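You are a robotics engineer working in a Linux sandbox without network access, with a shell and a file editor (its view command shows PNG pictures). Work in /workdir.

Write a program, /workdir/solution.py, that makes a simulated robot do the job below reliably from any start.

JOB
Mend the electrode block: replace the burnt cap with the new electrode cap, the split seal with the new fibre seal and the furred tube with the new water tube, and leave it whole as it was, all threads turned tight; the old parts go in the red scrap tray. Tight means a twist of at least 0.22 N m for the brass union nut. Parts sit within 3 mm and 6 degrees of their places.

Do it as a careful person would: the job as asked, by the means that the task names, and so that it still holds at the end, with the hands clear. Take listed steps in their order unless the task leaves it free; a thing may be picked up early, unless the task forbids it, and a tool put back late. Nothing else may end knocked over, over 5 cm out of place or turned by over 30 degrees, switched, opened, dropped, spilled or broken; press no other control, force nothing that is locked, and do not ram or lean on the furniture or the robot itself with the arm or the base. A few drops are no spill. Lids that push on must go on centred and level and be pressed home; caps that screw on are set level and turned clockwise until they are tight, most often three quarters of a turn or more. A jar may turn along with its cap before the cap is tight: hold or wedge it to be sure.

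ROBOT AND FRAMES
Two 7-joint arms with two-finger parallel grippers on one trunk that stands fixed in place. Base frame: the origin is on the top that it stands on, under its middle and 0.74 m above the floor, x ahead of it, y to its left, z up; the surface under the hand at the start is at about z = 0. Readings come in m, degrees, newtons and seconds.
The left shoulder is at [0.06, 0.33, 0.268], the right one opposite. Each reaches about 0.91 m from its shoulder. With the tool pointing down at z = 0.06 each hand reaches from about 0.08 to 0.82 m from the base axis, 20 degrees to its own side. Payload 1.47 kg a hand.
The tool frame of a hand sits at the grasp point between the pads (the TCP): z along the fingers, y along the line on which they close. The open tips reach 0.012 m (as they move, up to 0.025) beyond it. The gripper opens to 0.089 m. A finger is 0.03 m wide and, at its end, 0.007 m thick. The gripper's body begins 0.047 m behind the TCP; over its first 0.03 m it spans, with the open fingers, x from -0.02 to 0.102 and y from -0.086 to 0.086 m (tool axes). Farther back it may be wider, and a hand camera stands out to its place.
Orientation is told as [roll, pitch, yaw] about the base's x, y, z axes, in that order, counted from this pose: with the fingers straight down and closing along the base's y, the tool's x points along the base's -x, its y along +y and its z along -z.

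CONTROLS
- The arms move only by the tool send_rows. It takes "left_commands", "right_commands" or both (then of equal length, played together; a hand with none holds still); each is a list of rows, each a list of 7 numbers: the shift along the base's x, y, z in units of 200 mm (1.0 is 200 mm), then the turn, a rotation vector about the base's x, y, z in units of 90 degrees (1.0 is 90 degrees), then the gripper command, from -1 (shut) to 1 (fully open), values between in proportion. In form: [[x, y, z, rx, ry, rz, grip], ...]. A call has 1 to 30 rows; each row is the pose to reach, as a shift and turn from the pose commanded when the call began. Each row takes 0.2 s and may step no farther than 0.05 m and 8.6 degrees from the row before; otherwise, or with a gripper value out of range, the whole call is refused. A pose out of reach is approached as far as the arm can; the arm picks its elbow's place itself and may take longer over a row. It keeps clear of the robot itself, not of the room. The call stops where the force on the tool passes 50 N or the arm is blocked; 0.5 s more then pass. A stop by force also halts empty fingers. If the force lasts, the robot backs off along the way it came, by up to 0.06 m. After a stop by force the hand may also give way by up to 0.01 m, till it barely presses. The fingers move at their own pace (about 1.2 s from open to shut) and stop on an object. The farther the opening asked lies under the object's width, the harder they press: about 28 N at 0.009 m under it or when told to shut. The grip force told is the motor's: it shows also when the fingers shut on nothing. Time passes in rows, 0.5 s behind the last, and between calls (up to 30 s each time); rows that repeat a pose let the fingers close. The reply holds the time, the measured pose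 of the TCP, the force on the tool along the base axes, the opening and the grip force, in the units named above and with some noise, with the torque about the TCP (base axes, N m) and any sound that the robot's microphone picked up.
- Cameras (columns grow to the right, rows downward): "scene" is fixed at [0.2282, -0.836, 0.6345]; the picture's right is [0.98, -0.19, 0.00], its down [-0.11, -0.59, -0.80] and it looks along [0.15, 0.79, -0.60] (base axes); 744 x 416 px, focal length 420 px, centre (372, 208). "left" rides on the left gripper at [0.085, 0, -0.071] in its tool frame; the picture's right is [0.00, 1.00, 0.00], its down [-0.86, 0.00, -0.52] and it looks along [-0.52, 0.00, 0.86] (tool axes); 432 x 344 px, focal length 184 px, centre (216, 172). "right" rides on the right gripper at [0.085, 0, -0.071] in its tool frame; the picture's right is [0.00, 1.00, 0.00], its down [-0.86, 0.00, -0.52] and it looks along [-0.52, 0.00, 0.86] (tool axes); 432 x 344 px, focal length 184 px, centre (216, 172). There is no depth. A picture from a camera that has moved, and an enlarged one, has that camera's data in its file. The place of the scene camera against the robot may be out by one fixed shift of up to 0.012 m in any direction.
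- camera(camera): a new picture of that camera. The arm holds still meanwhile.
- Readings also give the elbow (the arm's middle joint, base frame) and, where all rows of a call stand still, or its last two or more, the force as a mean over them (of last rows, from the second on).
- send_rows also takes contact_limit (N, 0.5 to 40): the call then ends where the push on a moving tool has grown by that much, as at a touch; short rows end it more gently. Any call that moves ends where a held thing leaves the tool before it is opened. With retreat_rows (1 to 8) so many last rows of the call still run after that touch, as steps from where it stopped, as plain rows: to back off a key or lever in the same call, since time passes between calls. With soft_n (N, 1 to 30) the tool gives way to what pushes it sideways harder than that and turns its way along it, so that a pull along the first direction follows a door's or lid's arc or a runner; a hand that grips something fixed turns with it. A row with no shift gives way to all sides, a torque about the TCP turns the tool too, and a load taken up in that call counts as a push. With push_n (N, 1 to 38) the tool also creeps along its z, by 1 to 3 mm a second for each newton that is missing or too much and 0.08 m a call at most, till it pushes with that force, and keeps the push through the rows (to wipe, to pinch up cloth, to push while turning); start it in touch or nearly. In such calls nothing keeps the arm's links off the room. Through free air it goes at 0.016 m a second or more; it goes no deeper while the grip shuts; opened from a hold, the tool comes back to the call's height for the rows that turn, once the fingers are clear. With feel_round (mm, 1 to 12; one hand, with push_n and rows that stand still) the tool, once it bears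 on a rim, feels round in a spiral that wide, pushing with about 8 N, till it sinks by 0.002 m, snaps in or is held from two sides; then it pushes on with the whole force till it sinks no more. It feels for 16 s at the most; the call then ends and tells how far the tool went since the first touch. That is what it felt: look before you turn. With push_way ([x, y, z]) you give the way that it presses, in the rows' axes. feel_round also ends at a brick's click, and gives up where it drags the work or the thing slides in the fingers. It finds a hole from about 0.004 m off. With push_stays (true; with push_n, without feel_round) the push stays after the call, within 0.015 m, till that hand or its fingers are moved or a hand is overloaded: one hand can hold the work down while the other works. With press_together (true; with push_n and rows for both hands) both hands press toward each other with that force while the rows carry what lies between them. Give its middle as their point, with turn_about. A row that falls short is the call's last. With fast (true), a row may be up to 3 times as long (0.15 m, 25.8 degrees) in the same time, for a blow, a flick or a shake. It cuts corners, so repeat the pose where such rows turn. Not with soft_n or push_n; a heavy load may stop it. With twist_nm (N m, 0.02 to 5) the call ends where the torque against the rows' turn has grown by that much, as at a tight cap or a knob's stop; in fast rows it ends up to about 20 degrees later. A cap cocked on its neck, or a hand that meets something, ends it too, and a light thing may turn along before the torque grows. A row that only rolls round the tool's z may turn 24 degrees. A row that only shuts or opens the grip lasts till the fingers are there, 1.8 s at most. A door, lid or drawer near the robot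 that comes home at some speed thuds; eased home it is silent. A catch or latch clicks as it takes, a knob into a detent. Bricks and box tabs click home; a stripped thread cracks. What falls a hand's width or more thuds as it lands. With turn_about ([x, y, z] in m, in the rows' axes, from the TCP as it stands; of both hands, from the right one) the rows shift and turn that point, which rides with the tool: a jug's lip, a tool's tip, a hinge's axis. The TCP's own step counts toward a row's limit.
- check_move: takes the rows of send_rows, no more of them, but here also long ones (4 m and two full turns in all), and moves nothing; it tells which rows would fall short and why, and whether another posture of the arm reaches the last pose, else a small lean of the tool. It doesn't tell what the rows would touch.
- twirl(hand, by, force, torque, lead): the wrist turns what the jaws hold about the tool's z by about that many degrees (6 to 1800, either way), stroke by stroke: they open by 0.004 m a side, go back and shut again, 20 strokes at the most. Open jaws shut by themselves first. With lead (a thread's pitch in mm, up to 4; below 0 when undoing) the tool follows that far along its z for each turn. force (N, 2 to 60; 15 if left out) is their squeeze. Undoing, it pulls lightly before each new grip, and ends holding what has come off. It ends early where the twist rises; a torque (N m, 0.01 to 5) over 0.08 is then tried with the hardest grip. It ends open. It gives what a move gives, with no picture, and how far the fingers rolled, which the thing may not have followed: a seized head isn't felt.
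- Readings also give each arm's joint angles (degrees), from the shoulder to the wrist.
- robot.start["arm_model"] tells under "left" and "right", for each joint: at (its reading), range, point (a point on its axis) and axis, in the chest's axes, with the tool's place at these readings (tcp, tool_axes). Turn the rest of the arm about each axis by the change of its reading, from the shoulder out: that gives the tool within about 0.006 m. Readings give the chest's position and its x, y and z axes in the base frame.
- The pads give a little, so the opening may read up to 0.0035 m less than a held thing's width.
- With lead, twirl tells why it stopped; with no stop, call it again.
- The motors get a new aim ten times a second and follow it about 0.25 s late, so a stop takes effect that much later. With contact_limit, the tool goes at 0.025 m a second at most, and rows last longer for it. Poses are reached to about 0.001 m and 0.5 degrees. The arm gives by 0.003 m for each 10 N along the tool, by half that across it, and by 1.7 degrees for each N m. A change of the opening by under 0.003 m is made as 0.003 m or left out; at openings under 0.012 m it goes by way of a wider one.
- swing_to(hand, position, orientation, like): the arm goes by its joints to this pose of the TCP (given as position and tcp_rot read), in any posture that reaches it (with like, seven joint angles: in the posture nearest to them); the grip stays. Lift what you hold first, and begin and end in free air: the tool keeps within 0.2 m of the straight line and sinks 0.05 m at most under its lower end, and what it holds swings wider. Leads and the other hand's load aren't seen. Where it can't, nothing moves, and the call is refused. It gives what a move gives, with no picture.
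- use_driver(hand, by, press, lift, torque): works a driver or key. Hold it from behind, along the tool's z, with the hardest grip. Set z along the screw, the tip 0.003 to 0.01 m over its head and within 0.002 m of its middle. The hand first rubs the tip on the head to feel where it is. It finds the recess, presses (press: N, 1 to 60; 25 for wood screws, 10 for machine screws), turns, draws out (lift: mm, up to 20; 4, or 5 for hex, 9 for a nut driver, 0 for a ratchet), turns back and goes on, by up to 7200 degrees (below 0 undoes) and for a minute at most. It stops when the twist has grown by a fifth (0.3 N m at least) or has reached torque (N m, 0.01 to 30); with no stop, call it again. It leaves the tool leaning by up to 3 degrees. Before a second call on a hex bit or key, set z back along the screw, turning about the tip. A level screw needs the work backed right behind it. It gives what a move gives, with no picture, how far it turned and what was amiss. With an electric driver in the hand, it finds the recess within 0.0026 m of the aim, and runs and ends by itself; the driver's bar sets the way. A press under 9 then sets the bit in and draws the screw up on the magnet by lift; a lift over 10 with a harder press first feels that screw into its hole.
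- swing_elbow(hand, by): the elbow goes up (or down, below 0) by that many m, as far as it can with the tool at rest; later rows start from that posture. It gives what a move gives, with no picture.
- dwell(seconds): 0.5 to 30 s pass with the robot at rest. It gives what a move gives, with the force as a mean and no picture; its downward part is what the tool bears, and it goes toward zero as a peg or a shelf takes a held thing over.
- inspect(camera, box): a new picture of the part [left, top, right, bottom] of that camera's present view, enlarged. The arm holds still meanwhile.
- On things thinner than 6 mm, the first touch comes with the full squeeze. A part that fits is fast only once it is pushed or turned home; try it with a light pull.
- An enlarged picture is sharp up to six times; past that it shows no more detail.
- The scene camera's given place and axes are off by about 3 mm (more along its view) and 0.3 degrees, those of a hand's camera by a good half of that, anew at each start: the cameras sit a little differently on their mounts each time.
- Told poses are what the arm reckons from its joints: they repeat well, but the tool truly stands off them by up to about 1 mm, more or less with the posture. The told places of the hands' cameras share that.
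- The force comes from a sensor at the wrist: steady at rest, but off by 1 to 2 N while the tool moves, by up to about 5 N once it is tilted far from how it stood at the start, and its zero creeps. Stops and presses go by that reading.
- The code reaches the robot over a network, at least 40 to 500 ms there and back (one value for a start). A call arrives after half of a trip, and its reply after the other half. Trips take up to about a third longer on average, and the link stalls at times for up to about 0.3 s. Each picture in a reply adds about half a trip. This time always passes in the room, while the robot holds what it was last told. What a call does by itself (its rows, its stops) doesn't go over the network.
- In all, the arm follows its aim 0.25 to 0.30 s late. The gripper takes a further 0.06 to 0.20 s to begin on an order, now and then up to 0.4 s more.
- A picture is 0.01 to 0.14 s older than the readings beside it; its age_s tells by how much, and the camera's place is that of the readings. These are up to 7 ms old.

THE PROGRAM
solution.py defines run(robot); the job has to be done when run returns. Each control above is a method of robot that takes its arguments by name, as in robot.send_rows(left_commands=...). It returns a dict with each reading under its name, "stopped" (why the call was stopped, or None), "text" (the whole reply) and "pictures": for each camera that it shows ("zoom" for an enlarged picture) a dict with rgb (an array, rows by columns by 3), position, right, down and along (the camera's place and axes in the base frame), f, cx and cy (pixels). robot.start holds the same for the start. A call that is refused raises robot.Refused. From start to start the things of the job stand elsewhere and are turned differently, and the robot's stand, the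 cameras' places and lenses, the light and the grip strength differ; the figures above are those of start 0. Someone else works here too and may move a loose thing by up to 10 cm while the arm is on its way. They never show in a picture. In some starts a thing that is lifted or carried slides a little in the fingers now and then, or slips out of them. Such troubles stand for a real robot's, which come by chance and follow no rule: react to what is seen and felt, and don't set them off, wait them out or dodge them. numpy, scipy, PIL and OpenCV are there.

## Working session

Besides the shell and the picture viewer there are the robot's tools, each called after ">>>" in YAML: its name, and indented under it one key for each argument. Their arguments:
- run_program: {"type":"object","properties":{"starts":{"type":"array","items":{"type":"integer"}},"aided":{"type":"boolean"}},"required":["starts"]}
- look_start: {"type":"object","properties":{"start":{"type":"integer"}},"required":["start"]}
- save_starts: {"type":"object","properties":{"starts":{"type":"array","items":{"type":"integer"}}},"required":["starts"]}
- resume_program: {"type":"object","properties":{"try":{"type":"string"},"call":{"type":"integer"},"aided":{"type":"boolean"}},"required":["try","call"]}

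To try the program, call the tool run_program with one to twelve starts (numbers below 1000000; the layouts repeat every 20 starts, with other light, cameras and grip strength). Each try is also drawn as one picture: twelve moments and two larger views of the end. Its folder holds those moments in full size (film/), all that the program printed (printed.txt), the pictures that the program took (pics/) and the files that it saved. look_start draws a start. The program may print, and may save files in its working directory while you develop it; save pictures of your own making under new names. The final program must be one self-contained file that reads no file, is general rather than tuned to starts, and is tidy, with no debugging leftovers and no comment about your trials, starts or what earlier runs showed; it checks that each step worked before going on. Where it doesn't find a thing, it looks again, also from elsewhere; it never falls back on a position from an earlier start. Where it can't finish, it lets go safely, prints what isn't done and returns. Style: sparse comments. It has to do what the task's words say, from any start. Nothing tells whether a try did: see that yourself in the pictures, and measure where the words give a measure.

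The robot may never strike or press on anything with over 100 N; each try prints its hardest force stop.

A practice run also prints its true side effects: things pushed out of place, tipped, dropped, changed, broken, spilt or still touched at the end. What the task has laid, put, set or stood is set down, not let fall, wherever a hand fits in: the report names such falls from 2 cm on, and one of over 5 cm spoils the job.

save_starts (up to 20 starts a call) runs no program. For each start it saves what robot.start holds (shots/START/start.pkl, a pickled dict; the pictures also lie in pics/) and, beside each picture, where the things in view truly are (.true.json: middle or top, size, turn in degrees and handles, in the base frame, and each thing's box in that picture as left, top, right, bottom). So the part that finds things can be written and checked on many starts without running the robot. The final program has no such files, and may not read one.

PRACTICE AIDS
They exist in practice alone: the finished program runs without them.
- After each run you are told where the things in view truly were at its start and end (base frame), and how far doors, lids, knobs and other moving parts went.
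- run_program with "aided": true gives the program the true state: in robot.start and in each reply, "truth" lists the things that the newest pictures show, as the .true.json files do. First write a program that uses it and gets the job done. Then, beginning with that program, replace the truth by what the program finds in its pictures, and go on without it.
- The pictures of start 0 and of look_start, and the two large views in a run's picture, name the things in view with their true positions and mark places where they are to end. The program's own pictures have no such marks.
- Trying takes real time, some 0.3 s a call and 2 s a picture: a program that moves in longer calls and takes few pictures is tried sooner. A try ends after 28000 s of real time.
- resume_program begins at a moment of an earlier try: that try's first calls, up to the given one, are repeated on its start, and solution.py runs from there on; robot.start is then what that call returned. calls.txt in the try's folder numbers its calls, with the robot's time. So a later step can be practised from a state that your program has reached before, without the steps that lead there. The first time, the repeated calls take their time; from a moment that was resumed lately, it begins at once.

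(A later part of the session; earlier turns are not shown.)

View /workdir/tmp/b.png

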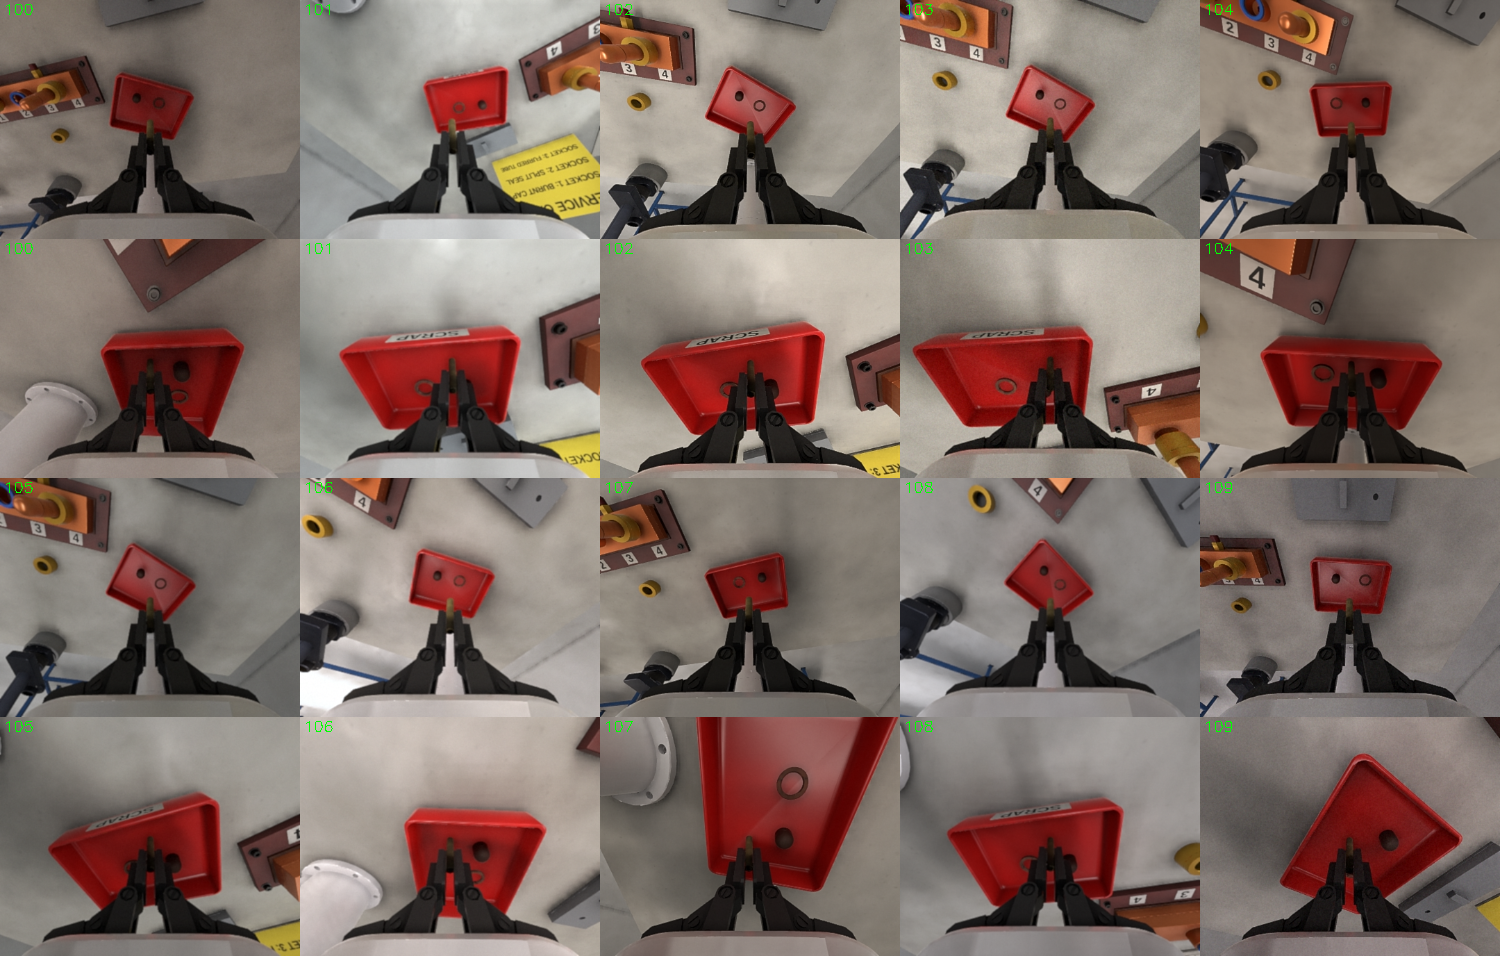

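View /workdir/tmp/a.png

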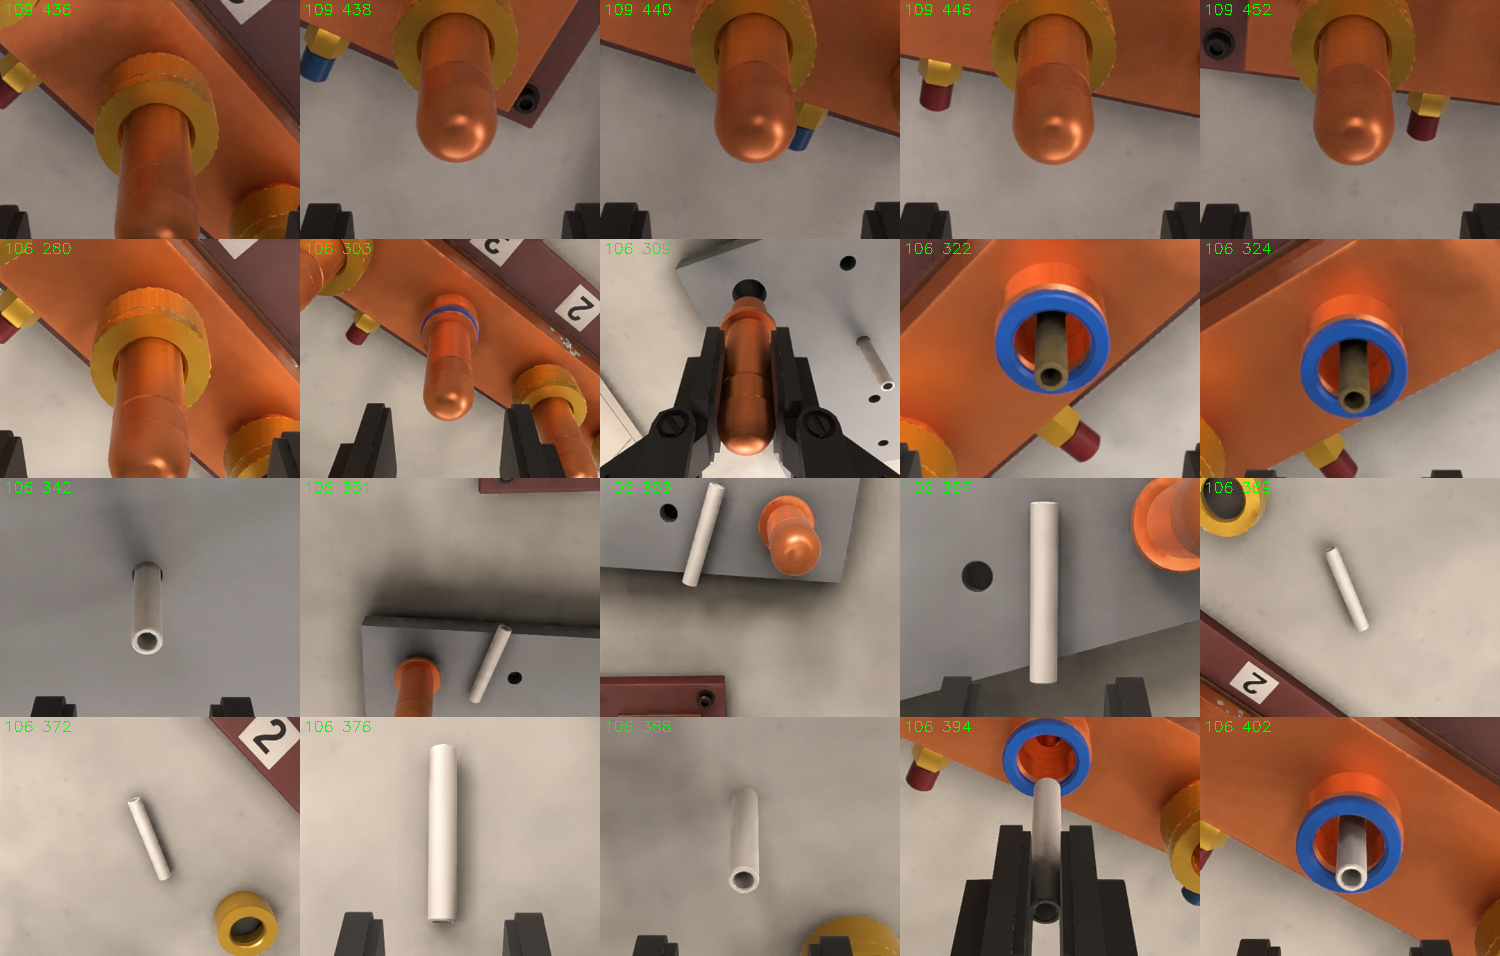

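```bash
cd /workdir && cmp solution.py keep/final_v15.py && echo same && python3 -m py_compile solution.py && echo compiles && wc -l solution.py && grep -nE "open\(|pickle|truth|imwrite|np\.load|\.save\(" solution.py; grep -n "#" solution.py | head -40
```

```text
same
compiles
1658 solution.py
602:# Grip is where the fingertips end over the underside, seat the underside's height in the block, and entry
603:# the height over the seat at which the part is still clear.
816:        if abs(part.axis[2]) < 0.8 and part.kind is SHANK:  # The pads must stay off its collar.
955:# Azimuth (outward) and distance from the shoulder, wrist angle and pitch.
1186:        if part.shape is SHANK.shape:  # Its cap may have come off.
1191:        if R is None and fit and fit.quality > 0.76:  # Something may hide it from the close view.
1235:        left = np.linalg.norm(shift) + abs(np.cross(part.axis, shift)[2])  # What rolls goes half as far as the finger.
1440:        least = 0.47 if part.kind is CAP else 0.35  # A bare shank's end looks somewhat like a cap.
1486:        arm.straighten(0.05)  # With the elbow up at the middle of the strokes, it stays clear through them.
```

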